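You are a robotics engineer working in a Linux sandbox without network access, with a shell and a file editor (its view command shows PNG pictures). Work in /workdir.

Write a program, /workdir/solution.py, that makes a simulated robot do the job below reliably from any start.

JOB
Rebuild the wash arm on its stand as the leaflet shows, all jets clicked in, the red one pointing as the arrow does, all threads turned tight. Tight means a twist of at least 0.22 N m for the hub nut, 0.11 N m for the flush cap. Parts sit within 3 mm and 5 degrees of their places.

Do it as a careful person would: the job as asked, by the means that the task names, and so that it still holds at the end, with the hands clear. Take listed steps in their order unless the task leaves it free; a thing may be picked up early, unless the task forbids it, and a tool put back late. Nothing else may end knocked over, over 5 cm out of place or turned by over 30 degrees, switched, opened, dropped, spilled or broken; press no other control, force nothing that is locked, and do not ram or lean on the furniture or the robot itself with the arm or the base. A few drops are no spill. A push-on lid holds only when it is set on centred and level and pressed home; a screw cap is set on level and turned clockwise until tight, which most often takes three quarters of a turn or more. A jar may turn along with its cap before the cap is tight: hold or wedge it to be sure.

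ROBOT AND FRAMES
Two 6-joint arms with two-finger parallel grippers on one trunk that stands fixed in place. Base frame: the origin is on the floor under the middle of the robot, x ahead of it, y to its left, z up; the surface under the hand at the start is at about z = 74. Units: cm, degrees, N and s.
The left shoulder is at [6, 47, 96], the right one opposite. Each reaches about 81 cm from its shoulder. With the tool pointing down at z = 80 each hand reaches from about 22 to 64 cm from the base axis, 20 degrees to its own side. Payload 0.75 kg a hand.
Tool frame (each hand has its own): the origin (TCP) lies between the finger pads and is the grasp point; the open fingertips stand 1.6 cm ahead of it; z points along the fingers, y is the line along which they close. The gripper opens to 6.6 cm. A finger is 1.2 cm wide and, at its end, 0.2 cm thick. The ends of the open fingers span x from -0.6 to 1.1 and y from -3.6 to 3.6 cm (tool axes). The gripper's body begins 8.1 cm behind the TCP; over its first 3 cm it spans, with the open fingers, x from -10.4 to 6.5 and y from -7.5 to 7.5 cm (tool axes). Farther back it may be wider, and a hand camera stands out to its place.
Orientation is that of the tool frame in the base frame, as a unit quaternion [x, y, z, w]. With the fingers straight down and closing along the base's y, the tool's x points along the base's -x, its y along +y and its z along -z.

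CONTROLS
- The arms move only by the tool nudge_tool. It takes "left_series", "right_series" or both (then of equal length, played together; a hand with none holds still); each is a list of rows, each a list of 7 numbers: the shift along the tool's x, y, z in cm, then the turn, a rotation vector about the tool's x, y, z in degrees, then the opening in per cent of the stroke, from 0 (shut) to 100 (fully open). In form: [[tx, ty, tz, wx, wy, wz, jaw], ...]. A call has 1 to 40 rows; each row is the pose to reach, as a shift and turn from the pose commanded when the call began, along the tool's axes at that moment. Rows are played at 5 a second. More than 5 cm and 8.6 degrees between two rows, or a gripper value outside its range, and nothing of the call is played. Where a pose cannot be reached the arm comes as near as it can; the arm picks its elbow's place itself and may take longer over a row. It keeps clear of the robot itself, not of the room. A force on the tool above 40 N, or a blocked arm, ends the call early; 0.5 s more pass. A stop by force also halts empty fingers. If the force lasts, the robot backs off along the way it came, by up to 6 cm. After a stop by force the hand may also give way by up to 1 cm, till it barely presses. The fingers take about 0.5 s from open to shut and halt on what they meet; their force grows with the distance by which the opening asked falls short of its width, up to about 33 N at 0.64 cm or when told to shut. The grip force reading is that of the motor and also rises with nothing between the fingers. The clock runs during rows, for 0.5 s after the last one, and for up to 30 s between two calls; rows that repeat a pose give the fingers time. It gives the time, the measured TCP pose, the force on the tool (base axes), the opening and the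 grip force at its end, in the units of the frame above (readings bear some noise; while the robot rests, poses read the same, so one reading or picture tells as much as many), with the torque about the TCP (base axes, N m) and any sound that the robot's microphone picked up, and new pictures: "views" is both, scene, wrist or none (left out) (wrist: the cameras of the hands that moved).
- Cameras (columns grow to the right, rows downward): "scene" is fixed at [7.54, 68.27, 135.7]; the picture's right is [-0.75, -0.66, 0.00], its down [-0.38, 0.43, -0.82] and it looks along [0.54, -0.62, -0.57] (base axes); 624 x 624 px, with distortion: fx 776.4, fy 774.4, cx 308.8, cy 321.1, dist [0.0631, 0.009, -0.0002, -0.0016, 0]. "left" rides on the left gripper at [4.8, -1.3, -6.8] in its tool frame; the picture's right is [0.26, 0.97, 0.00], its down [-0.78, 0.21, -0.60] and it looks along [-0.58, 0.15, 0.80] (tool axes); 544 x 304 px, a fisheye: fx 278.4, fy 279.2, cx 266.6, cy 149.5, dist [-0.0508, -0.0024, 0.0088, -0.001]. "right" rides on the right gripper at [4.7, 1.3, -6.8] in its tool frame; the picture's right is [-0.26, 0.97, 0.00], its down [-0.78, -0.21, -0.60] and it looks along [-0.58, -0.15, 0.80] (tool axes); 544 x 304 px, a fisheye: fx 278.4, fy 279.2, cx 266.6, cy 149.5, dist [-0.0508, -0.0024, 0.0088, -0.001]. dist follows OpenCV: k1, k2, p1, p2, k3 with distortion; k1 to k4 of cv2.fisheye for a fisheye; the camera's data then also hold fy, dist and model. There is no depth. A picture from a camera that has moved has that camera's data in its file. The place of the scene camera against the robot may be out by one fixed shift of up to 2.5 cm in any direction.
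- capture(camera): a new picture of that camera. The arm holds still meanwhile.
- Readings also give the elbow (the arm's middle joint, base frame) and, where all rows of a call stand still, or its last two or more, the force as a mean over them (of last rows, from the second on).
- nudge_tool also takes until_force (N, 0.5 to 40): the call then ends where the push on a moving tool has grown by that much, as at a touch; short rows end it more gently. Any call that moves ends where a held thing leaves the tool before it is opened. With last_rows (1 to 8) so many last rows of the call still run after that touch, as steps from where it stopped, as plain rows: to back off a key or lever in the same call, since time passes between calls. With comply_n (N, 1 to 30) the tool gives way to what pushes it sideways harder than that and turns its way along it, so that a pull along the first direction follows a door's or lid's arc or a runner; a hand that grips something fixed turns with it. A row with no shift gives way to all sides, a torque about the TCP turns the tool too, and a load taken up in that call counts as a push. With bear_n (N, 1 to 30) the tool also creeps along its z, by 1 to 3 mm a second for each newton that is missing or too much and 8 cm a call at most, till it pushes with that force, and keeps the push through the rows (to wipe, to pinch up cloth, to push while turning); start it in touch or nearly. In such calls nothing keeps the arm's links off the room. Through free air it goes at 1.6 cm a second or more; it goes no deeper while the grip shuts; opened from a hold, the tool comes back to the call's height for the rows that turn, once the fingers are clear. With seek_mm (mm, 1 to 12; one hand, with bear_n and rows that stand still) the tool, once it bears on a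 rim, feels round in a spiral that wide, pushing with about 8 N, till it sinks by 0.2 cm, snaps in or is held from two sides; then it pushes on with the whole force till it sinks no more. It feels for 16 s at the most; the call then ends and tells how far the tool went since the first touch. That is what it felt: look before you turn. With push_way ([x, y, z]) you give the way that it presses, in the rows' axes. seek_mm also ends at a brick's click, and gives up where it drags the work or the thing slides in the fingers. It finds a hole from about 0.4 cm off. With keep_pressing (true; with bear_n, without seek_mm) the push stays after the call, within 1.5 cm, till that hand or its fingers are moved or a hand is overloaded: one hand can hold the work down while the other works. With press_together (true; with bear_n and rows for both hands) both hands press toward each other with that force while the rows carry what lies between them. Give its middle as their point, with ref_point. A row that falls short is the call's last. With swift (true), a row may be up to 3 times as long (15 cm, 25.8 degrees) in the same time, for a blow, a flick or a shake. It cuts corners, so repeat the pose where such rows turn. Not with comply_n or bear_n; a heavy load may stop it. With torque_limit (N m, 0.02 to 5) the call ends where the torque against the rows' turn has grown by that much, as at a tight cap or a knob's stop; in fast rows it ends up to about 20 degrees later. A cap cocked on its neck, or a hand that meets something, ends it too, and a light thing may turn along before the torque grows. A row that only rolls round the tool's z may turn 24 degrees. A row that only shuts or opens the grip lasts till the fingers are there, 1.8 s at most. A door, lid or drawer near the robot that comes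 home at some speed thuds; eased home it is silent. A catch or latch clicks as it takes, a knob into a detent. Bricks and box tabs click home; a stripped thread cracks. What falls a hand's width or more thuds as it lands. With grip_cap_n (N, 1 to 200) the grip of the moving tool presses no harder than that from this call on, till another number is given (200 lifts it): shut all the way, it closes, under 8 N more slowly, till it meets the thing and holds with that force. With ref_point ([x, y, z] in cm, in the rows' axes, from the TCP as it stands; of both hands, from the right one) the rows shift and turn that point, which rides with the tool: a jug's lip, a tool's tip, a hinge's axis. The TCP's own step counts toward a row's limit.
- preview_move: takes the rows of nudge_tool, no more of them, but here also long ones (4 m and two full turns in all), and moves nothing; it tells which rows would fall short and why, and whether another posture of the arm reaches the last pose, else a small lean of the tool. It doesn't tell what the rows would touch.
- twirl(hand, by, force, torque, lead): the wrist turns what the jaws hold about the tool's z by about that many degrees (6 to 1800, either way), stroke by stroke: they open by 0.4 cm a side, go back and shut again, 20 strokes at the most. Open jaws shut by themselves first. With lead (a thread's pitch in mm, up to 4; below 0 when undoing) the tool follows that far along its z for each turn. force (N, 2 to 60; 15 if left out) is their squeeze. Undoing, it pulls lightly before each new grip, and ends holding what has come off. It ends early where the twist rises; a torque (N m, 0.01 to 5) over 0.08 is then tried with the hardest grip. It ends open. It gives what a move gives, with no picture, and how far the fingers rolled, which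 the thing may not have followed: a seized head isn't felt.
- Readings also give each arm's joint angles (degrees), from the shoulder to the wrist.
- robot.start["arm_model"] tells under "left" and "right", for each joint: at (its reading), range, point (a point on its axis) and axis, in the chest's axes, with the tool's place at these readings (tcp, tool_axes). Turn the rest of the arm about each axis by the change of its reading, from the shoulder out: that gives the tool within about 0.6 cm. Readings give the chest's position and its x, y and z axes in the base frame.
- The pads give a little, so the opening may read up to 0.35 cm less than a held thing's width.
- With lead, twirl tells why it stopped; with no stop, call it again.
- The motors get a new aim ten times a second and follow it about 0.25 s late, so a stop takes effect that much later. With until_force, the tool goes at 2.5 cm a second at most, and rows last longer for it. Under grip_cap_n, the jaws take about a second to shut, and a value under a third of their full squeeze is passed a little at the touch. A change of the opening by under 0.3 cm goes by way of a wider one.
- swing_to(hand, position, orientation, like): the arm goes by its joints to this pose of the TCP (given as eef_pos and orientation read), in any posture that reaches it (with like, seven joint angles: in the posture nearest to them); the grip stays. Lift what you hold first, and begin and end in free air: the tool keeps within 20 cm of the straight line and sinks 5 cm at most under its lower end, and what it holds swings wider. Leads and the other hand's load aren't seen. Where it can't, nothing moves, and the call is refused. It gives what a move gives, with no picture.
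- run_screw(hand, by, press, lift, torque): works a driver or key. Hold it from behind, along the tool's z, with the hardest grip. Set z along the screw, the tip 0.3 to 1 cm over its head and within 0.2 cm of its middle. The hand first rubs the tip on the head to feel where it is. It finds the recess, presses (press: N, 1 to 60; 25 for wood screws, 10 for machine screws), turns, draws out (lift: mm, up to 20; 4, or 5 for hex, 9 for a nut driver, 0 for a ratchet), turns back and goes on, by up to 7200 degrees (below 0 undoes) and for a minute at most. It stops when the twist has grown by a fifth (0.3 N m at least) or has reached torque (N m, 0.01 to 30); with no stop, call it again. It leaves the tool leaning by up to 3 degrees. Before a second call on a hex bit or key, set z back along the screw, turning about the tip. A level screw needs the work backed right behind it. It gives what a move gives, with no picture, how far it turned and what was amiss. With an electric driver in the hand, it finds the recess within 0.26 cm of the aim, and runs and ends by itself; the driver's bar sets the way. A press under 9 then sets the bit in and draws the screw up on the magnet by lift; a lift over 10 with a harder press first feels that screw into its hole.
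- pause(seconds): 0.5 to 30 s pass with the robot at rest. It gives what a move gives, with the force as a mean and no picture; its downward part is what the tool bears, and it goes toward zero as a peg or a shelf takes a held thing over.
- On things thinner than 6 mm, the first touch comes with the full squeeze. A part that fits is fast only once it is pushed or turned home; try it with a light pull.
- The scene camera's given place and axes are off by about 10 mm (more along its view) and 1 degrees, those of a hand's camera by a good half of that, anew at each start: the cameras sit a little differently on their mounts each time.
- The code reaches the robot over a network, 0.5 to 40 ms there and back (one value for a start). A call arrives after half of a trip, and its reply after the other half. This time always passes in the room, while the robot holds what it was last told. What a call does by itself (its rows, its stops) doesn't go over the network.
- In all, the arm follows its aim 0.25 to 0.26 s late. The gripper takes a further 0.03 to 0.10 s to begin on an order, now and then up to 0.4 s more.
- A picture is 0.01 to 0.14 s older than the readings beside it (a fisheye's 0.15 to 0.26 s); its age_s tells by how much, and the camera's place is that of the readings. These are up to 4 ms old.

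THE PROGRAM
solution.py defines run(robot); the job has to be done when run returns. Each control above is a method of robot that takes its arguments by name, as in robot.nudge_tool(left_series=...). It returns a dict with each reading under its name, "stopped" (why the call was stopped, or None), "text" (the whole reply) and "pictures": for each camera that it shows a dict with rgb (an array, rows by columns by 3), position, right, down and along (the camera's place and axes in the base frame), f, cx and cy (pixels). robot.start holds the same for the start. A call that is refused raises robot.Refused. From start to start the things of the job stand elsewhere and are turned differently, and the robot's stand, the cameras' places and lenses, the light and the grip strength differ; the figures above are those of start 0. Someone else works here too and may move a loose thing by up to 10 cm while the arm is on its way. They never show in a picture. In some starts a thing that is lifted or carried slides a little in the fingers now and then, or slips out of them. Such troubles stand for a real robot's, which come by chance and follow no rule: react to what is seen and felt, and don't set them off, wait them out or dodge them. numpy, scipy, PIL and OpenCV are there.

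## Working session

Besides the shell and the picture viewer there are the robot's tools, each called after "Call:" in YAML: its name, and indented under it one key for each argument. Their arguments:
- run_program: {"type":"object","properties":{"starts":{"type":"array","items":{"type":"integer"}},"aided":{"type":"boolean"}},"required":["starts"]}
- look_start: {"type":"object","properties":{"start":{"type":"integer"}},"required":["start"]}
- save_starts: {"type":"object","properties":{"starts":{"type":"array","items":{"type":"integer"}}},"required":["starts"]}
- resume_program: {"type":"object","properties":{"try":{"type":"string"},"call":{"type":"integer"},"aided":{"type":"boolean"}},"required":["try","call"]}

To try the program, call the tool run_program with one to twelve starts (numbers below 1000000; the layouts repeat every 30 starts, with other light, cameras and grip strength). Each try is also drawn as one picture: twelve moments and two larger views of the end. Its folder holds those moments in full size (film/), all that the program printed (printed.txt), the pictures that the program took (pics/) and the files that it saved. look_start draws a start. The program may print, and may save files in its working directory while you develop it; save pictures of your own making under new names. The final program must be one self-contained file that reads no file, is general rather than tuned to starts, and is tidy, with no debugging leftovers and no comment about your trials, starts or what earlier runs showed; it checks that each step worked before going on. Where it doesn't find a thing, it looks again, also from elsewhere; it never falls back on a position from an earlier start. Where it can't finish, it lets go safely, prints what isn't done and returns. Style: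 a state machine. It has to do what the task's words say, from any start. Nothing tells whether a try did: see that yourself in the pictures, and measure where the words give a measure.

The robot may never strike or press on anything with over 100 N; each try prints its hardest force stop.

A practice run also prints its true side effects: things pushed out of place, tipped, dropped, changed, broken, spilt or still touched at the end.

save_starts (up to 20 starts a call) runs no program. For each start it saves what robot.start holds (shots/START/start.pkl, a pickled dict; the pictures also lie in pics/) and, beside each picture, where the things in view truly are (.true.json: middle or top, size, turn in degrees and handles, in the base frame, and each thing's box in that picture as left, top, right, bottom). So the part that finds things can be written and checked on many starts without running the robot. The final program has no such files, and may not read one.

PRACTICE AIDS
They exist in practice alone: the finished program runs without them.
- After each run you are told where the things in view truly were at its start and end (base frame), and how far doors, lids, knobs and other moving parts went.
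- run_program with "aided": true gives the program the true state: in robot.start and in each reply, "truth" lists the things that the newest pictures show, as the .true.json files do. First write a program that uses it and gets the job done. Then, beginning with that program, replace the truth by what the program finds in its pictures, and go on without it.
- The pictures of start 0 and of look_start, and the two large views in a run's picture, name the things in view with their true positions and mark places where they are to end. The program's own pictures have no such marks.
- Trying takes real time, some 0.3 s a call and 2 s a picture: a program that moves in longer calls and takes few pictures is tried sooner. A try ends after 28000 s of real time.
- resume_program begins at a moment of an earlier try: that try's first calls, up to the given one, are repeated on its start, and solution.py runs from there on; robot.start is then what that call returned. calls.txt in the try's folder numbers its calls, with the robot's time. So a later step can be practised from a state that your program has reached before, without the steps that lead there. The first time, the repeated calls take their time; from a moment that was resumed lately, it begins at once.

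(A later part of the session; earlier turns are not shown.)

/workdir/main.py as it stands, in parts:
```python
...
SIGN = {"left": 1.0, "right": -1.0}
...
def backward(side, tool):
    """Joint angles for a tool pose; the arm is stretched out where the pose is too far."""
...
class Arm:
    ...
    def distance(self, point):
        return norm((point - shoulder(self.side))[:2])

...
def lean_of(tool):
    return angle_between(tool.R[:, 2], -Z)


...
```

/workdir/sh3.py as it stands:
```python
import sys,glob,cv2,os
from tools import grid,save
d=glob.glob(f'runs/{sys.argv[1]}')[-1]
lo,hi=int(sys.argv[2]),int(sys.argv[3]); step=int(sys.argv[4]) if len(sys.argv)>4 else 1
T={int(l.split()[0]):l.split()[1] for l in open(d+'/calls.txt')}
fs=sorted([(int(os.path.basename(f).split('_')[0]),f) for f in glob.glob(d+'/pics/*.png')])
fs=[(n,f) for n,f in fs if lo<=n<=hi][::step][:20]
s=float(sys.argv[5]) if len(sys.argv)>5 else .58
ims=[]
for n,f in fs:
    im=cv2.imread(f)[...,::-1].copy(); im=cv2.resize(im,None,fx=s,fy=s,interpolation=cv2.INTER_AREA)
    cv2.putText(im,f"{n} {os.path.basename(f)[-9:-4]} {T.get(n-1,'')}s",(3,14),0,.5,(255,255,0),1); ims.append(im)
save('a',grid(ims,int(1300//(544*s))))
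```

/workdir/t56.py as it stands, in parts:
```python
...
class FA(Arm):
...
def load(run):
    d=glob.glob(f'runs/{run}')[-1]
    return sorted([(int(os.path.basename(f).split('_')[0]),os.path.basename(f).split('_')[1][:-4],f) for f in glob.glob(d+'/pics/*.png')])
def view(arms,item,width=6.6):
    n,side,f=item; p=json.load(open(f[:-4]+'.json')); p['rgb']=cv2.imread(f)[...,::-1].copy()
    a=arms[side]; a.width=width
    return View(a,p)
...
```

Call:
run_program:
  starts: [303,313,307,312,322,305,300,317,320,326,329,316]

```text
start 303: the program ran to its end; ended at 1454 s after 810 calls; force stops 0; side effects: none; picture: runs/042_start303/film.png
truly, at the start (base frame, cm): service stand middle [40.7, -5.2, 78.7], turned 119.0 degrees; bearing bush middle [45.7, 20.5, 76.0], turned -148.0 degrees; wash arm middle [66.8, 23.3, 77.0], turned -178.0 degrees; thrust washer middle [50.3, 32.1, 75.2], turned 22.0 degrees; hub nut middle [62.0, 31.8, 75.8], turned 91.0 degrees; flush cap middle [55.1, -24.8, 75.9], turned -179.0 degrees; flush cap middle [47.9, -46.7, 75.1], turned 61.0 degrees; spray jet middle [53.9, 3.2, 75.4], turned 39.0 degrees; spray jet middle [53.1, -8.4, 75.4], turned -154.0 degrees; spray jet middle [55.1, -33.0, 76.2], turned -62.0 degrees; spray jet middle [68.9, -31.0, 75.4], turned -12.0 degrees; spray jet middle [53.2, -13.6, 75.4], turned 46.0 degrees; drive jet middle [35.4, -31.9, 75.4], turned 175.0 degrees; jet board middle [52.0, -31.0, 74.9], turned -90.0 degrees; arm board middle [56.2, 30.6, 74.7], turned -89.0 degrees; wash arm leaflet middle [77.8, -6.1, 87.3], turned -96.0 degrees
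truly, at the end (base frame, cm): service stand middle [34.9, -1.2, 78.7], turned 114.0 degrees; bearing bush middle [34.9, -1.2, 78.9], turned -150.0 degrees; wash arm middle [35.0, -1.2, 80.0], turned 114.0 degrees; thrust washer middle [34.9, -1.2, 81.5], turned -18.0 degrees; hub nut middle [34.9, -1.2, 82.9], turned 160.0 degrees; flush cap middle [29.3, 11.9, 81.3], turned 4.0 degrees; flush cap middle [40.7, -14.3, 81.3], turned -97.0 degrees; spray jet middle [33.2, 2.9, 80.7], turned 24.0 degrees; spray jet middle [36.8, -5.4, 80.7], turned -141.0 degrees; spray jet middle [39.2, -10.9, 80.7], turned -36.0 degrees; spray jet middle [32.0, 5.6, 80.7], turned 14.0 degrees; spray jet middle [38.0, -8.1, 80.7], turned 67.0 degrees; drive jet middle [31.2, 8.6, 80.6], turned 114.0 degrees; jet board middle [52.0, -31.0, 74.9], turned -90.0 degrees; arm board middle [56.2, 30.6, 74.7], turned -89.0 degrees
hub nut, pick: the hub nut isn't where it was
The wash arm is rebuilt.

start 313: the program ran to its end; ended at 756 s after 475 calls; force stops 18, the hardest at 40 N; side effects: none; picture: runs/042_start313/film.png
truly, at the start (base frame, cm): service stand middle [56.0, 5.0, 78.7], turned -57.0 degrees; bearing bush middle [39.4, 33.5, 76.1], turned -56.0 degrees; wash arm middle [71.4, 26.8, 76.8], turned 19.0 degrees; thrust washer middle [63.0, 36.6, 75.2], turned 26.0 degrees; hub nut middle [48.7, 36.7, 75.8], turned -106.0 degrees; flush cap middle [43.7, -14.8, 75.1], turned 27.0 degrees; flush cap middle [54.6, -16.0, 75.1], turned -82.0 degrees; spray jet middle [66.7, -33.2, 75.4], turned 24.0 degrees; spray jet middle [38.0, -3.6, 75.4], turned -161.0 degrees; spray jet middle [37.1, -9.2, 75.4], turned -86.0 degrees; spray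 jet middle [51.0, -29.2, 76.2], turned 113.0 degrees; spray jet middle [43.6, -0.3, 75.4], turned -153.0 degrees; drive jet middle [56.8, -43.5, 75.2], turned 144.0 degrees; arm board middle [56.9, 29.4, 74.7], turned -88.0 degrees
truly, at the end (base frame, cm): service stand middle [39.4, 0.0, 78.7], turned -51.0 degrees; bearing bush middle [39.4, -0.1, 78.9], turned 90.0 degrees; wash arm middle [39.4, -0.1, 80.0], turned -50.0 degrees; thrust washer middle [63.1, 36.6, 75.2], turned 26.0 degrees; flush cap middle [43.7, -14.8, 75.1], turned 27.0 degrees; flush cap middle [54.6, -16.0, 75.1], turned -82.0 degrees; spray jet middle [66.7, -33.2, 75.4], turned 24.0 degrees; spray jet middle [35.4, -17.1, 75.5], turned -99.0 degrees; spray jet middle [37.1, -9.2, 75.4], turned -86.0 degrees; spray jet middle [51.0, -29.2, 76.2], turned 113.0 degrees; spray jet middle [29.5, -6.4, 75.5], turned 57.0 degrees; drive jet middle [56.8, -43.5, 75.2], turned 144.0 degrees; jet board middle [52.0, -31.0, 74.9], turned -90.0 degrees; arm board middle [56.9, 29.4, 74.7], turned -88.0 degrees; wash arm leaflet middle [79.4, -6.0, 87.3], turned -93.0 degrees
wash arm, insert: the stand isn't where it was
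wash arm, insert: the place is out of the left arm's reach
wash arm, put_down: the wash arm can't be kept level on its way
wash arm, put_down: the wash arm can't be kept level on its way
wash arm, put_down: the wash arm can't be kept level on its way
wash arm, put_down: the wash arm can't be kept level on its way
wash arm, put_down: the wash arm can't be kept level on its way
wash arm, put_down: the wash arm can't be kept level on its way
wash arm, put_down: the wash arm can't be kept level on its way
wash arm, put_down: the wash arm can't be kept level on its way
Not done: wash arm, thrust washer, hub nut, flush cap, flush cap, spray jet, spray jet, spray jet, spray jet, spray jet, drive jet

start 307: the program ran to its end; ended at 1592 s after 882 calls; force stops 0; side effects: none; picture: runs/042_start307/film.png
truly, at the start (base frame, cm): service stand middle [46.0, -8.2, 78.7], turned -108.0 degrees; bearing bush middle [36.1, 36.6, 75.5], turned -171.0 degrees; wash arm middle [61.5, 10.7, 76.2], turned 82.0 degrees; thrust washer middle [48.3, 35.5, 75.2], turned 112.0 degrees; hub nut middle [37.1, 43.6, 75.0], turned -77.0 degrees; flush cap middle [62.9, -9.5, 75.1], turned -62.0 degrees; flush cap middle [38.9, -43.0, 75.1], turned 36.0 degrees; spray jet middle [59.1, -17.8, 75.4], turned 110.0 degrees; spray jet middle [43.0, -36.3, 76.2], turned -145.0 degrees; spray jet middle [36.9, -27.3, 74.8], turned 101.0 degrees; spray jet middle [44.0, -46.2, 75.4], turned 134.0 degrees; spray jet middle [61.5, -38.9, 76.2], turned -103.0 degrees; drive jet middle [64.8, -19.2, 75.4], turned 70.0 degrees; jet board middle [52.0, -31.0, 74.9], turned -90.0 degrees; arm board middle [57.0, 29.0, 74.7], turned -90.0 degrees
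truly, at the end (base frame, cm): service stand middle [32.8, -3.1, 78.7], turned -112.0 degrees; wash arm middle [32.8, -3.2, 80.0], turned 68.0 degrees; thrust washer middle [32.8, -3.1, 81.5], turned 97.0 degrees; hub nut middle [32.8, -3.1, 82.9], turned -159.0 degrees; flush cap middle [38.1, 10.1, 81.2], turned 95.0 degrees; flush cap middle [27.6, -16.5, 81.3], turned 105.0 degrees; spray jet middle [34.5, 1.0, 80.7], turned 6.0 degrees; spray jet middle [29.0, -12.9, 80.7], turned -100.0 degrees; spray jet middle [35.6, 3.8, 80.7], turned 129.0 degrees; spray jet middle [30.1, -10.2, 80.7], turned -176.0 degrees; spray jet middle [31.2, -7.4, 80.7], turned -52.0 degrees; drive jet middle [37.1, 6.4, 80.6], turned 66.0 degrees; jet board middle [52.0, -31.0, 74.9], turned -90.0 degrees; arm board middle [57.0, 29.1, 74.7], turned -90.0 degrees
wash arm, insert: the wash arm can't be kept level on its way
The wash arm is rebuilt.

start 312: the program ran to its end; ended at 1657 s after 942 calls; force stops 34, the hardest at 40 N; side effects: none; picture: runs/042_start312/film.png
truly, at the start (base frame, cm): service stand middle [41.7, 0.5, 78.7], turned 1.0 degrees; bearing bush middle [29.7, 13.7, 75.5], turned -148.0 degrees; wash arm middle [71.9, 26.4, 76.5], turned 10.0 degrees; thrust washer middle [42.5, 27.7, 75.0], turned -94.0 degrees; hub nut middle [39.8, 34.1, 75.0], turned 176.0 degrees; flush cap middle [64.4, -37.1, 75.3], turned 84.0 degrees; flush cap middle [61.9, -20.5, 75.1], turned 102.0 degrees; spray jet middle [43.5, -26.3, 75.4], turned -25.0 degrees; spray jet middle [48.4, -21.7, 75.4], turned -177.0 degrees; spray jet middle [38.7, -32.0, 75.4], turned 40.0 degrees; spray jet middle [50.6, -25.2, 75.4], turned 178.0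 degrees; spray jet middle [47.6, -49.1, 75.4], turned 102.0 degrees; drive jet middle [38.2, -42.8, 75.4], turned -14.0 degrees; jet board middle [52.0, -36.0, 74.9], turned -90.0 degrees; arm board middle [59.5, 25.9, 74.7], turned -90.0 degrees
truly, at the end (base frame, cm): service stand middle [38.3, -13.2, 78.7], turned 5.0 degrees; bearing bush middle [38.3, -13.3, 78.9], turned -168.0 degrees; wash arm middle [38.4, -13.3, 80.0], turned 5.0 degrees; thrust washer middle [38.3, -13.3, 81.5], turned 66.0 degrees; hub nut middle [38.3, -13.2, 82.9], turned -3.0 degrees; flush cap middle [52.6, -12.1, 81.3], turned -162.0 degrees; flush cap middle [24.1, -14.5, 81.3], turned 83.0 degrees; spray jet middle [45.9, -12.7, 80.7], turned -12.0 degrees; spray jet middle [30.9, -13.9, 80.7], turned -111.0 degrees; spray jet middle [27.9, -14.2, 80.7], turned 69.0 degrees; spray jet middle [33.9, -13.7, 80.7], turned -156.0 degrees; spray jet middle [42.9, -12.9, 80.7], turned 148.0 degrees; jet board middle [52.0, -36.0, 74.9], turned -90.0 degrees; arm board middle [59.5, 25.9, 74.7], turned -90.0 degrees
wash arm, pick: the wash arm doesn't come up
wash arm, recover: the wash arm doesn't come up
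wash arm, recover: the wash arm doesn't come up
The wash arm is rebuilt.

start 322: the program ran to its end; ended at 1185 s after 741 calls; force stops 0; side effects: none; picture: runs/042_start322/film.png
truly, at the start (base frame, cm): service stand middle [55.3, -9.1, 78.7], turned 43.0 degrees; bearing bush middle [67.0, 27.8, 76.3], turned -146.0 degrees; wash arm middle [64.7, 16.9, 77.1], turned -3.0 degrees; thrust washer middle [41.8, 28.6, 75.2], turned -32.0 degrees; hub nut middle [65.3, 33.6, 75.6], turned -71.0 degrees; flush cap middle [71.6, -38.3, 75.1], turned -122.0 degrees; flush cap middle [30.9, -24.1, 75.1], turned 43.0 degrees; spray jet middle [53.7, -43.8, 76.2], turned -55.0 degrees; spray jet middle [48.2, -46.2, 75.4], turned -60.0 degrees; spray jet middle [41.3, -23.6, 75.4], turned -65.0 degrees; spray jet middle [39.8, -27.6, 75.4], turned -120.0 degrees; spray jet middle [41.1, -18.6, 75.4], turned 70.0 degrees; drive jet middle [44.8, -21.4, 74.7], turned 46.0 degrees; jet board middle [52.0, -36.0, 74.9], turned -90.0 degrees; arm board middle [57.4, 23.6, 74.7], turned -88.0 degrees
truly, at the end (base frame, cm): service stand middle [37.7, 0.8, 78.7], turned 43.0 degrees; wash arm middle [37.8, 0.8, 80.0], turned 43.0 degrees; thrust washer middle [37.7, 0.8, 81.5], turned -64.0 degrees; hub nut middle [37.7, 0.8, 82.9], turned -107.0 degrees; flush cap middle [30.8, 10.5, 75.1], turned -60.0 degrees; flush cap middle [27.3, -9.0, 81.3], turned 112.0 degrees; spray jet middle [53.7, -43.8, 76.2], turned -55.0 degrees; spray jet middle [48.2, -46.2, 75.4], turned -60.0 degrees; spray jet middle [41.3, -23.6, 75.4], turned -65.0 degrees; spray jet middle [39.8, -27.6, 75.4], turned -120.0 degrees; spray jet middle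 [41.1, -18.6, 75.4], turned 70.0 degrees; drive jet middle [44.8, -21.4, 74.7], turned 46.0 degrees; arm board middle [57.5, 23.6, 74.7], turned -88.0 degrees
flush cap, pick: the flush cap isn't where it was
flush cap, put_down: the right arm was stopped: out of reach
flush cap, put_down: the right arm was stopped: out of reach
flush cap, put_down: the right arm was stopped: out of reach
flush cap, put_down: the right arm was stopped: out of reach
flush cap, put_down: the right arm was stopped: out of reach
flush cap, put_down: the right arm was stopped: out of reach
flush cap, put_down: the right arm was stopped: out of reach
flush cap, put_down: the right arm was stopped: out of reach
flush cap, put_down: the right arm was stopped: out of reach
Not done: flush cap, spray jet, spray jet, spray jet, spray jet, spray jet, drive jet

start 305: the program ran to its end; ended at 1484 s after 837 calls; force stops 0; side effects: none; picture: runs/042_start305/film.png
truly, at the start (base frame, cm): service stand middle [37.4, -7.9, 78.7], turned -42.0 degrees; bearing bush middle [48.9, 33.9, 75.5], turned -2.0 degrees; wash arm middle [57.0, 14.0, 77.1], turned 0.0 degrees; thrust washer middle [63.6, 36.1, 74.4], turned 128.0 degrees; hub nut middle [64.3, 20.1, 75.8], turned 165.0 degrees; flush cap middle [49.4, -30.7, 75.5], turned -78.0 degrees; flush cap middle [33.5, -56.4, 75.1], turned -28.0 degrees; spray jet middle [46.7, -49.7, 76.2], turned -169.0 degrees; spray jet middle [59.1, -44.9, 76.2], turned 18.0 degrees; spray jet middle [62.4, -24.8, 75.4], turned -116.0 degrees; spray jet middle [51.9, -16.3, 75.4], turned 1.0 degrees; spray jet middle [59.7, -3.1, 75.4], turned -112.0 degrees; drive jet middle [64.5, -15.5, 75.4], turned 65.0 degrees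; jet board middle [52.0, -41.0, 74.9], turned -90.0 degrees; arm board middle [57.0, 19.0, 74.7], turned -90.0 degrees
truly, at the end (base frame, cm): service stand middle [37.5, -1.5, 78.7], turned -45.0 degrees; bearing bush middle [37.5, -1.5, 78.9], turned -57.0 degrees; wash arm middle [37.4, -1.5, 80.0], turned -45.0 degrees; thrust washer middle [37.5, -1.6, 81.5], turned 61.0 degrees; hub nut middle [37.5, -1.5, 82.9], turned 69.0 degrees; flush cap middle [27.3, 8.6, 81.3], turned 47.0 degrees; flush cap middle [47.6, -11.6, 81.2], turned 71.0 degrees; spray jet middle [40.6, -4.7, 80.7], turned -134.0 degrees; spray jet middle [42.8, -6.8, 80.7], turned 89.0 degrees; spray jet middle [34.3, 1.7, 80.7], turned -38.0 degrees; spray jet middle [32.1, 3.8, 80.7], turned -22.0 degrees; spray jet middle [30.0, 5.9, 80.7], turned -53.0 degrees; drive jet middle [44.6, -9.2, 80.6], turned -44.0 degrees; jet board middle [52.0, -41.0, 74.9], turned -90.0 degrees; folded teal t-shirt middle [47.4, 77.6, 76.9], turned -89.0 degrees; folded teal t-shirt middle [49.1, 78.1, 74.9], turned -91.0 degrees
The wash arm is rebuilt.

start 300: the program ran to its end; ended at 1568 s after 878 calls; force stops 0; side effects: none; picture: runs/042_start300/film.png
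truly, at the start (base frame, cm): service stand middle [51.3, -6.2, 78.7], turned -89.0 degrees; bearing bush middle [63.8, 39.0, 76.0], turned -30.0 degrees; wash arm middle [57.5, 24.0, 77.1], turned 0.0 degrees; thrust washer middle [43.8, 36.6, 75.2], turned 54.0 degrees; hub nut middle [52.6, 39.4, 75.5], turned -23.0 degrees; flush cap middle [62.2, -23.3, 75.9], turned 132.0 degrees; flush cap middle [39.1, -8.2, 75.1], turned -34.0 degrees; spray jet middle [51.4, -22.3, 76.2], turned -136.0 degrees; spray jet middle [58.7, 0.8, 75.4], turned 151.0 degrees; spray jet middle [52.6, -30.8, 76.2], turned -141.0 degrees; spray jet middle [60.0, -35.8, 76.2], turned 38.0 degrees; spray jet middle [41.1, 2.9, 75.4], turned 17.0 degrees; drive jet middle [37.3, -1.5, 75.4], turned -27.0 degrees; jet board middle [52.0, -31.0, 74.9], turned -90.0 degrees; arm board middle [57.6, 29.0, 74.7], turned -90.0 degrees; wash arm leaflet middle [77.7, -9.3, 87.3], turned -86.0 degrees
truly, at the end (base frame, cm): service stand middle [31.0, -3.7, 78.7], turned -90.0 degrees; wash arm middle [31.0, -3.8, 80.0], turned 90.0 degrees; hub nut middle [31.0, -3.7, 82.9], turned 122.0 degrees; flush cap middle [31.0, 10.5, 81.3], turned -170.0 degrees; flush cap middle [31.1, -18.1, 81.3], turned 58.0 degrees; spray jet middle [31.1, -8.3, 80.7], turned -108.0 degrees; spray jet middle [31.0, 0.7, 80.7], turned -43.0 degrees; spray jet middle [31.1, -11.3, 80.7], turned -100.0 degrees; spray jet middle [31.0, 3.7, 80.7], turned 93.0 degrees; spray jet middle [31.1, -14.3, 80.7], turned 173.0 degrees; drive jet middle [31.4, 6.7, 80.6], turned 90.0 degrees; jet board middle [52.0, -31.0, 74.9], turned -90.0 degrees; arm board middle [57.6, 29.0, 74.7], turned -90.0 degrees
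The wash arm is rebuilt.

start 317: the program ran to its end; ended at 927 s after 609 calls; force stops 5, the hardest at 40 N; side effects: wa arm is still touched; picture: runs/042_start317/film.png
truly, at the start (base frame, cm): service stand middle [49.1, -3.7, 78.7], turned -80.0 degrees; bearing bush middle [62.1, -9.2, 75.5], turned -164.0 degrees; wash arm middle [43.8, 13.8, 76.8], turned 2.0 degrees; thrust washer middle [44.0, 24.4, 75.2], turned -161.0 degrees; hub nut middle [68.3, 19.8, 75.8], turned -114.0 degrees; flush cap middle [36.9, -23.2, 75.1], turned 135.0 degrees; flush cap middle [64.9, -18.7, 75.1], turned 11.0 degrees; spray jet middle [58.7, -18.6, 75.4], turned 57.0 degrees; spray jet middle [44.7, -46.9, 76.4], turned -35.0 degrees; spray jet middle [60.5, -30.1, 75.4], turned -16.0 degrees; spray jet middle [42.2, -31.2, 74.9], turned -161.0 degrees; spray jet middle [65.5, -40.4, 75.4], turned -27.0 degrees; drive jet middle [60.6, -36.4, 76.2], turned -42.0 degrees; arm board middle [57.0, 19.0, 74.7], turned -90.0 degrees; jet board middle [51.7, -41.5, 74.9], turned -90.0 degrees
truly, at the end (base frame, cm): service stand middle [29.6, 2.3, 80.1], turned -42.0 degrees; bearing bush middle [29.7, 2.3, 80.3], turned -81.0 degrees; wash arm middle [29.9, 2.1, 81.8], turned 138.0 degrees; thrust washer middle [30.0, 2.0, 83.3], turned -154.0 degrees; hub nut middle [30.1, 1.9, 84.8], turned 48.0 degrees; flush cap middle [36.9, -23.2, 75.1], turned 135.0 degrees; flush cap middle [64.9, -18.7, 75.1], turned 11.0 degrees; spray jet middle [58.7, -18.6, 75.4], turned 57.0 degrees; spray jet middle [44.7, -46.9, 76.4], turned -35.0 degrees; spray jet middle [60.5, -30.1, 75.4], turned -16.0 degrees; spray jet middle [42.2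, -31.2, 74.9], turned -161.0 degrees; spray jet middle [65.5, -40.4, 75.4], turned -27.0 degrees; drive jet middle [60.6, -36.4, 76.2], turned -42.0 degrees; jet board middle [51.7, -41.5, 74.9], turned -90.0 degrees; arm board middle [57.0, 19.0, 74.7], turned -90.0 degrees
hub nut, screw: the fingers have shut to 0.01 cm on the hub nut
hub nut, pick: the hub nut isn't where it was
hub nut, pick: the hub nut isn't where it was
hub nut, pick: the hub nut isn't where it was
hub nut, pick: the hub nut isn't where it was
hub nut, pick: the hub nut isn't where it was
hub nut, insert: the left arm was stopped: stopped in row 37 (left hand): the force on the tool passed its limit at 40 N (the readings are from after the stop); the commanded pose is now the measured one
hub nut, put_down: the left arm was stopped: stopped in row 3 (left hand): the force on the tool passed its limit at 40 N (the readings are from after the stop); the commanded pose is now the measured one
hub nut, put_down: the left arm was stopped: stopped in row 3 (left hand): the force on the tool passed its limit at 40 N (the readings are from after the stop); the commanded pose is now the measured one
hub nut, put_down: the left arm was stopped: stopped in row 3 (left hand): the force on the tool passed its limit at 40 N (the readings are from after the stop); the commanded pose is now the measured one
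Not done: hub nut, flush cap, flush cap, spray jet, spray jet, spray jet, spray jet, spray jet, drive jet

start 320: the program ran to its end; ended at 1674 s after 943 calls; force stops 0; side effects: none; picture: runs/042_start320/film.png
truly, at the start (base frame, cm): service stand middle [40.1, 0.3, 78.7], turned 5.0 degrees; bearing bush middle [74.0, 35.6, 76.3], turned 178.0 degrees; wash arm middle [41.4, 38.6, 76.2], turned -126.0 degrees; thrust washer middle [57.6, 25.7, 75.2], turned -150.0 degrees; hub nut middle [74.5, 29.7, 75.8], turned 156.0 degrees; flush cap middle [31.2, -20.4, 75.1], turned -124.0 degrees; flush cap middle [37.0, -13.5, 75.1], turned -95.0 degrees; spray jet middle [65.0, -27.0, 75.4], turned 37.0 degrees; spray jet middle [47.6, -44.8, 75.4], turned 26.0 degrees; spray jet middle [53.5, -10.6, 75.4], turned -162.0 degrees; spray jet middle [61.3, -18.1, 75.4], turned 120.0 degrees; spray jet middle [64.7, -17.4, 75.4], turned -65.0 degrees; drive jet middle [51.0, -27.6, 76.2], turned -173.0 degrees; jet board middle [52.0, -31.0, 74.9], turned -90.0 degrees; arm board middle [59.3, 29.1, 74.7], turned -91.0 degrees
truly, at the end (base frame, cm): service stand middle [38.0, 11.8, 78.7], turned 8.0 degrees; wash arm middle [38.1, 11.8, 80.0], turned -173.0 degrees; thrust washer middle [38.0, 11.7, 81.5], turned 179.0 degrees; hub nut middle [38.0, 11.8, 82.9], turned 57.0 degrees; flush cap middle [23.9, 9.9, 81.2], turned 35.0 degrees; flush cap middle [52.2, 13.6, 81.3], turned -157.0 degrees; spray jet middle [33.6, 11.2, 80.7], turned 92.0 degrees; spray jet middle [30.6, 10.8, 80.7], turned -59.0 degrees; spray jet middle [48.5, 13.1, 80.7], turned 44.0 degrees; spray jet middle [45.5, 12.7, 80.7], turned -30.0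 degrees; spray jet middle [42.5, 12.3, 80.7], turned -17.0 degrees; drive jet middle [27.6, 10.8, 80.6], turned -171.0 degrees; jet board middle [52.0, -31.0, 74.9], turned -90.0 degrees; arm board middle [59.3, 29.1, 74.7], turned -91.0 degrees
spray jet, insert: the spray jet can't be fitted as it is held
The wash arm is rebuilt.

start 326: the program ran to its end; ended at 1453 s after 837 calls; force stops 0; side effects: none; picture: runs/042_start326/film.png
truly, at the start (base frame, cm): service stand middle [39.8, 2.8, 78.7], turned 149.0 degrees; bearing bush middle [46.6, 37.3, 76.3], turned -146.0 degrees; wash arm middle [62.7, 39.3, 76.5], turned -90.0 degrees; thrust washer middle [69.2, 34.5, 75.2], turned -67.0 degrees; hub nut middle [61.4, 17.6, 75.0], turned -1.0 degrees; flush cap middle [37.8, -33.8, 75.1], turned 141.0 degrees; flush cap middle [52.8, -41.8, 75.1], turned 94.0 degrees; spray jet middle [38.4, -25.9, 75.4], turned 104.0 degrees; spray jet middle [37.6, -40.5, 75.4], turned -141.0 degrees; spray jet middle [61.1, -13.6, 75.4], turned -46.0 degrees; spray jet middle [61.2, -43.9, 75.4], turned -73.0 degrees; spray jet middle [54.1, -32.3, 76.2], turned 128.0 degrees; drive jet middle [57.5, -44.2, 75.4], turned 37.0 degrees; jet board middle [53.6, -28.1, 74.9], turned -100.0 degrees; arm board middle [58.6, 29.6, 74.7], turned -88.0 degrees
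truly, at the end (base frame, cm): service stand middle [34.2, -1.3, 78.7], turned 148.0 degrees; bearing bush middle [34.2, -1.3, 78.9], turned 172.0 degrees; wash arm middle [34.3, -1.4, 80.0], turned 147.0 degrees; thrust washer middle [34.2, -1.3, 81.5], turned -112.0 degrees; hub nut middle [34.2, -1.3, 82.9], turned -146.0 degrees; flush cap middle [46.3, -9.1, 81.3], turned -68.0 degrees; flush cap middle [22.2, 6.3, 81.2], turned -144.0 degrees; spray jet middle [43.1, -7.0, 80.7], turned 113.0 degrees; spray jet middle [40.6, -5.4, 80.7], turned -105.0 degrees; spray jet middle [30.5, 1.1, 80.7], turned -72.0 degrees; spray jet middle [27.9, 2.7, 80.7], turned -9.0 degrees; spray jet middle [38.0, -3.8, 80.7], turned 141.0 degrees; drive jet middle [25.7, 4.7, 80.6], turned 148.0 degrees; jet board middle [53.6, -28.1, 74.9], turned -100.0 degrees; arm board middle [58.6, 29.6, 74.7], turned -88.0 degrees
The wash arm is rebuilt.

start 329: the program ran to its end; ended at 1589 s after 888 calls; force stops 0; side effects: none; picture: runs/042_start329/film.png
truly, at the start (base frame, cm): service stand middle [53.2, -9.8, 78.7], turned -66.0 degrees; bearing bush middle [68.4, 8.0, 75.5], turned -175.0 degrees; wash arm middle [46.2, 16.9, 76.7], turned -2.0 degrees; thrust washer middle [46.6, 28.9, 75.2], turned -19.0 degrees; hub nut middle [54.8, 26.1, 75.8], turned -83.0 degrees; flush cap middle [68.9, -29.1, 75.1], turned 28.0 degrees; flush cap middle [53.0, -38.7, 75.9], turned -109.0 degrees; spray jet middle [41.9, -10.2, 75.4], turned 51.0 degrees; spray jet middle [49.2, -49.6, 75.4], turned 116.0 degrees; spray jet middle [59.3, -48.2, 75.4], turned -17.0 degrees; spray jet middle [69.2, -40.9, 75.4], turned 110.0 degrees; spray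 jet middle [43.8, -29.6, 75.4], turned -55.0 degrees; drive jet middle [40.7, -17.4, 75.4], turned -56.0 degrees; jet board middle [57.0, -36.0, 74.9], turned -90.0 degrees; arm board middle [62.6, 23.7, 74.7], turned -90.0 degrees
truly, at the end (base frame, cm): service stand middle [35.0, -1.7, 78.7], turned -73.0 degrees; wash arm middle [35.1, -1.7, 80.0], turned -73.0 degrees; thrust washer middle [35.1, -1.7, 81.5], turned -56.0 degrees; hub nut middle [35.0, -1.7, 82.9], turned -31.0 degrees; flush cap middle [39.4, -15.3, 81.3], turned -112.0 degrees; flush cap middle [30.8, 12.0, 81.3], turned -178.0 degrees; spray jet middle [32.0, 8.3, 80.7], turned -147.0 degrees; spray jet middle [33.8, 2.6, 80.7], turned 175.0 degrees; spray jet middle [36.5, -6.0, 80.7], turned -2.0 degrees; spray jet middle [37.4, -8.8, 80.7], turned 147.0 degrees; spray jet middle [32.9, 5.5, 80.7], turned -3.0 degrees; drive jet middle [37.8, -11.8, 80.6], turned -71.0 degrees; jet board middle [57.0, -36.0, 74.9], turned -90.0 degrees
The wash arm is rebuilt.

start 316: the program ran to its end; ended at 1724 s after 969 calls; force stops 0; side effects: none; picture: runs/042_start316/film.png
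truly, at the start (base frame, cm): service stand middle [58.7, -7.5, 78.7], turned 88.0 degrees; bearing bush middle [72.5, 30.2, 76.3], turned 109.0 degrees; wash arm middle [45.2, 41.3, 75.7], turned 6.0 degrees; thrust washer middle [51.1, 20.9, 75.1], turned 164.0 degrees; hub nut middle [54.4, 9.4, 75.0], turned 133.0 degrees; flush cap middle [48.1, -9.2, 75.1], turned -68.0 degrees; flush cap middle [58.5, -24.2, 75.9], turned -15.0 degrees; spray jet middle [56.9, -43.8, 74.8], turned -13.0 degrees; spray jet middle [68.2, -39.4, 75.4], turned 151.0 degrees; spray jet middle [44.4, -21.9, 75.4], turned -49.0 degrees; spray jet middle [50.9, -22.5, 76.2], turned -92.0 degrees; spray jet middle [46.8, -27.6, 76.2], turned -1.0 degrees; drive jet middle [40.7, 0.0, 75.4], turned 149.0 degrees; arm board middle [62.2, 30.5, 74.7], turned -88.0 degrees; jet board middle [57.0, -31.0, 74.9], turned -90.0 degrees
truly, at the end (base frame, cm): service stand middle [29.3, -2.5, 78.7], turned 86.0 degrees; wash arm middle [29.3, -2.6, 80.0], turned 86.0 degrees; flush cap middle [30.4, 11.7, 81.3], turned 85.0 degrees; flush cap middle [28.2, -16.8, 81.3], turned -40.0 degrees; spray jet middle [29.9, 4.9, 80.7], turned 64.0 degrees; spray jet middle [29.7, 1.9, 80.7], turned 62.0 degrees; spray jet middle [28.7, -10.0, 80.7], turned 0.0 degrees; spray jet middle [28.5, -13.0, 80.7], turned 35.0 degrees; drive jet middle [30.6, 7.9, 80.6], turned 85.0 degrees; jet board middle [57.0, -31.0, 74.9], turned -90.0 degrees; arm board middle [62.2, 30.5, 74.7], turned -88.0 degrees
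drive jet, pick: the drive jet isn't where it was
The wash arm is rebuilt.
```

```bash
cd /workdir
python3 sh3.py '042*313' 150 700 1 .58; ls runs/042_start313/pics/*.png | wc -l; ls runs/042_start313/pics/*.png | xargs -n1 basename | sort -n | tr '\n' ' '; cat runs/042_start313/pics/$(ls runs/042_start313/pics | grep json | sort -n | tail -1); cat t56.py
```

```text
94
000_left.png 000_right.png 000_scene.png 007_left.png 010_left.png 014_left.png 017_left.png 021_left.png 025_left.png 028_left.png 032_left.png 035_left.png 039_left.png 043_left.png 047_left.png 054_right.png 057_right.png 061_right.png 064_right.png 068_right.png 072_right.png 075_right.png 079_right.png 082_right.png 086_right.png 090_right.png 094_right.png 098_right.png 102_right.png 107_right.png 110_right.png 114_right.png 123_right.png 129_right.png 134_right.png 137_right.png 140_right.png 152_left.png 159_left.png 164_left.png 208_left.png 211_left.png 214_left.png 218_left.png 223_left.png 239_left.png 242_left.png 246_left.png 249_left.png 252_left.png 256_left.png 262_left.png 266_left.png 269_left.png 273_left.png 280_left.png 286_left.png 293_left.png 299_left.png 308_left.png 315_left.png 318_left.png 323_left.png 329_left.png 340_left.png 353_left.png 356_left.png 359_left.png 366_left.png 375_left.png 379_left.png 382_left.png 385_left.png 388_left.png 391_left.png 397_left.png 402_left.png 406_left.png 416_left.png 420_left.png 427_left.png 435_left.png 438_left.png 441_left.png 449_left.png 453_left.png 458_left.png 461_left.png 468_left.png 471_left.png 477_left.png 483_left.png 487_left.png 493_left.png {"position": [36.03, 8.04, 86.69], "right": [0.966, 0.225, -0.1269], "down": [0.1153, 0.064, 0.9913], "along": [0.2312, -0.9722, 0.0359], "f": 278.4, "cx": 266.6, "cy": 149.5, "fy":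 279.2, "dist": [-0.0508, -0.0024, 0.0088, -0.001], "model": "fisheye", "age_s": 0.21}import sys,glob,os,json,pickle
import numpy as np, cv2
from main import *
class FA(Arm):
    def __init__(s,side):
        s.side=side; s.forget(); s.width=6.6; s.greys=np.ones((1,3))
def load(run):
    d=glob.glob(f'runs/{run}')[-1]
    return sorted([(int(os.path.basename(f).split('_')[0]),os.path.basename(f).split('_')[1][:-4],f) for f in glob.glob(d+'/pics/*.png')])
def view(arms,item,width=6.6):
    n,side,f=item; p=json.load(open(f[:-4]+'.json')); p['rgb']=cv2.imread(f)[...,::-1].copy()
    a=arms[side]; a.width=width
    return View(a,p)
def survey(items):
    arms={s:FA(s) for s in SIGN}
    views=[view(arms,it,2.5 if k%12>=10 else 6.6) for k,it in enumerate(items)]
    return arms,take_stock(views)
def show(t): return "%s %s yaw %.1f tilt %.1f"%(t.kind.name,t.pose.p.round(2),t.pose.yaw,t.pose.tilt)
if __name__=='__main__':
    L=[i for i in load('040*249') if i[0]>0]
    arms,things=survey(L[24:48])
    pickle.dump(({s:(a.errors,a.expected,a.sureness,a.greys) for s,a in arms.items()},[(t.kind.name,t.pose.p,t.pose.R) for t in things]),open('s249.pkl','wb'))
    for t in things: print(show(t))
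    stand=[t for t in things if t.kind is STAND][0]; rest=[t for t in things if t is not stand]
    A=list(arms.values())
    print('plan',plan_drag(A,stand,SEATS,rest)[0])
    for ns in ((202,205,208),(227,230,234)):
        vs=[view(arms,i) for i in L if i[0] in ns]
        f=find(STAND,vs,around(np.array([38,0,74.]),15),rest)
        print(show(f[0])); stand.pose=f[0].pose
        print('plan',plan_drag(A,stand,SEATS,rest)[0])
        t=Thing(STAND,f[0].pose,(.3,.3,.4,4,4,2)); print(refit(t,vs,rest),show(t))
```

View /workdir/runs/042_start313/film.png

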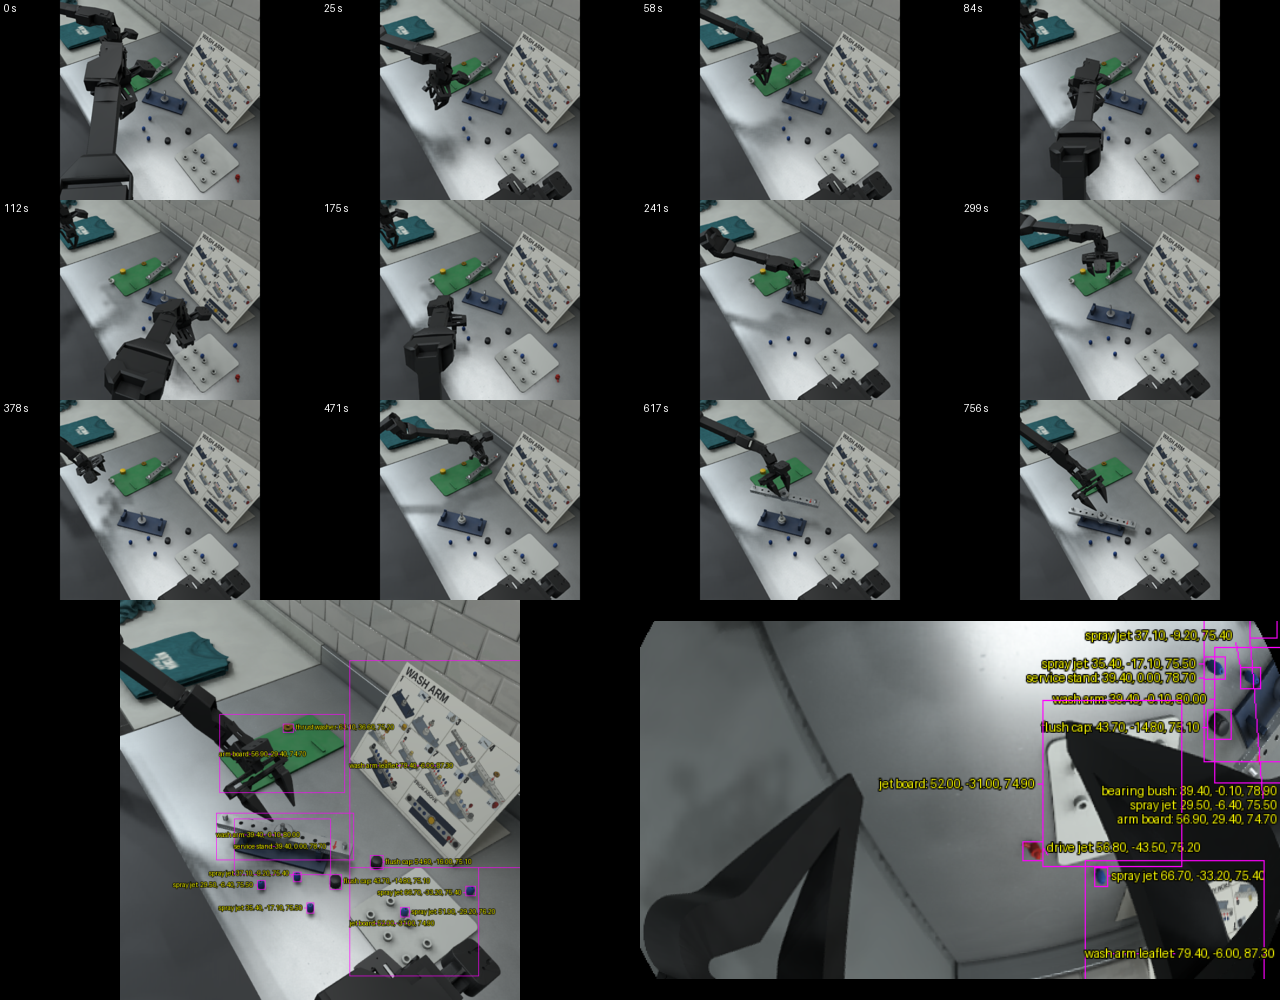

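```bash
cd /workdir; python3 sh3.py '042*313' 353 700 1 .58; cp v/a.png v/b.png;  python3 sh3.py '042*313' 468 700 1 .58; python3 - <<'E'
import cv2,numpy as np
a=cv2.imread('/workdir/v/b.png');b=cv2.imread('/workdir/v/a.png'); cv2.imwrite('/workdir/v/a.png',np.vstack([a,b]))
E
cat > t66.py <<'E'
# tool poses (as read) at each picture
import sys
from t56 import *
np.set_printoptions(precision=1,suppress=True,linewidth=200)
A={s:FA(s) for s in SIGN}
for it in load(sys.argv[1]):
    if int(sys.argv[2])<=it[0]<=int(sys.argv[3]) and it[1] in SIGN:
        v=view(A,it); t=v.tool; a=A[it[1]]
        print(it[0],it[1],t.p,'r%.1f lean %.0f roll %.0f'%(a.distance(t.p),lean_of(t),math.degrees(math.asin(t.R[2,1]))),'q',backward(it[1],t))
E
python3 t66.py '042*313' 340 600
```

```text
340 left [71.2 26.2 79.4] r68.4 lean 33 roll 3 q [-19.   61.   46.7   6.8  40.1  -6.4]
353 left [66.8 27.7 82.7] r63.8 lean 32 roll 3 q [-19.   47.   67.7   8.2  33.7  -7.5]
356 left [43.8  3.8 91.4] r57.4 lean 33 roll 6 q [-42.9  29.7  81.8 -25.7  42.8  58.6]
359 left [43.6  3.7 95.3] r57.3 lean 33 roll 5 q [-43.1  26.9  78.7 -23.7  48.   54.6]
366 left [70.9 26.3 82. ] r68.1 lean 31 roll 4 q [-19.2  59.3  44.3   7.4  46.1  -6.4]
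375 left [43.   9.1 94.1] r52.9 lean 4 roll 3 q [-46.6  35.2  60.7   2.4  81.5  81.9]
379 left [31.3  6.  93.5] r48.2 lean 4 roll 3 q [-59.4  25.2  78.7   2.8  73.4  -0.5]
382 left [27.4 -6.5 91.7] r57.6 lean 15 roll -1 q [-73.1  48.7  41.9  14.5  86.7 -84.8]
385 left [65.3 34.1 85.8] r60.7 lean 12 roll 3 q [-9.7 53.6 43.3 -8.1 74.  57.6]
388 left [62.9 19.4 83.7] r63.2 lean 27 roll 1 q [-32.9  57.1  44.1  25.3  65.5 -64.2]
391 left [71.3 26.3 86.4] r68.5 lean 33 roll 3 q [-18.9  55.4  44.2   6.1  47.6  -6.1]
397 left [71.5 26.5 81.3] r68.7 lean 35 roll -0 q [-17.8  58.1  49.7   2.3  37.1  -4.2]
402 left [71.4 26.2 81.6] r68.7 lean 33 roll 3 q [-18.9  59.9  44.5   6.6  43.5  -6.4]
406 left [71.5 26.2 79. ] r68.7 lean 33 roll 3 q [-18.9  62.3  44.9   6.8  40.5  -6.5]
416 left [64.4 24.5 81.5] r62.5 lean 32 roll 3 q [-23.   45.8  72.7  12.2  30.4 -14.8]
420 left [43.3  4.  90.2] r56.9 lean 34 roll 6 q [-42.8  29.4  85.1 -29.2  39.7  62.2]
427 left [38.4 -1.1 87.3] r58.0 lean 35 roll 5 q [-50.9  32.6  86.3 -29.4  32.2  56.4]
435 left [38.4 -1.  87.4] r57.9 lean 36 roll 5 q [-50.7  32.2  86.7 -30.3  32.2  57.2]
438 left [38.3 -1.  87.4] r57.8 lean 40 roll 5 q [-49.7  31.4  90.4 -42.3  28.1  69.2]
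441 left [38.4 -1.  87.4] r57.9 lean 40 roll 5 q [-49.9  31.5  90.3 -41.2  27.7  68.5]
449 left [38.3 -0.7 87.4] r57.6 lean 40 roll 5 q [-49.7  31.2  91.1 -42.6  27.8  69.7]
453 left [38.2 -0.6 87.1] r57.4 lean 45 roll 5 q [-48.5  30.9  94.6 -58.5  25.7  85.9]
458 left [38.3 -0.5 87.2] r57.5 lean 45 roll 5 q [-48.4  31.   94.3 -57.6  25.8  85.4]
461 left [38.3 -0.4 86.9] r57.3 lean 49 roll 5 q [-47.5  31.   97.7 -75.2  25.3 103.6]
468 left [38.  -0.5 87. ] r57.3 lean 49 roll 5 q [-47.9  30.9  97.8 -75.1  25.1 102.8]
471 left [37.9 -0.5 86.8] r57.2 lean 52 roll 5 q [-47.3  31.2  99.4 -85.3  26.1 113.4]
477 left [38.3 -0.6 87. ] r57.5 lean 52 roll 5 q [-47.1  31.5  98.4 -83.5  26.4 111.7]
483 left [37.9 -0.4 86.6] r57.1 lean 56 roll 5 q [-46.3  32.  100.8 -94.6  28.9 123. ]
487 left [38.1 -0.6 86.7] r57.4 lean 56 roll 4 q [-46.2  32.3 100.2 -94.4  29.4 122.6]
493 left [37.9 -0.1 86.9] r56.9 lean 56 roll 5 q [-46.1  31.4 101.4 -95.   29.  123.8]
```

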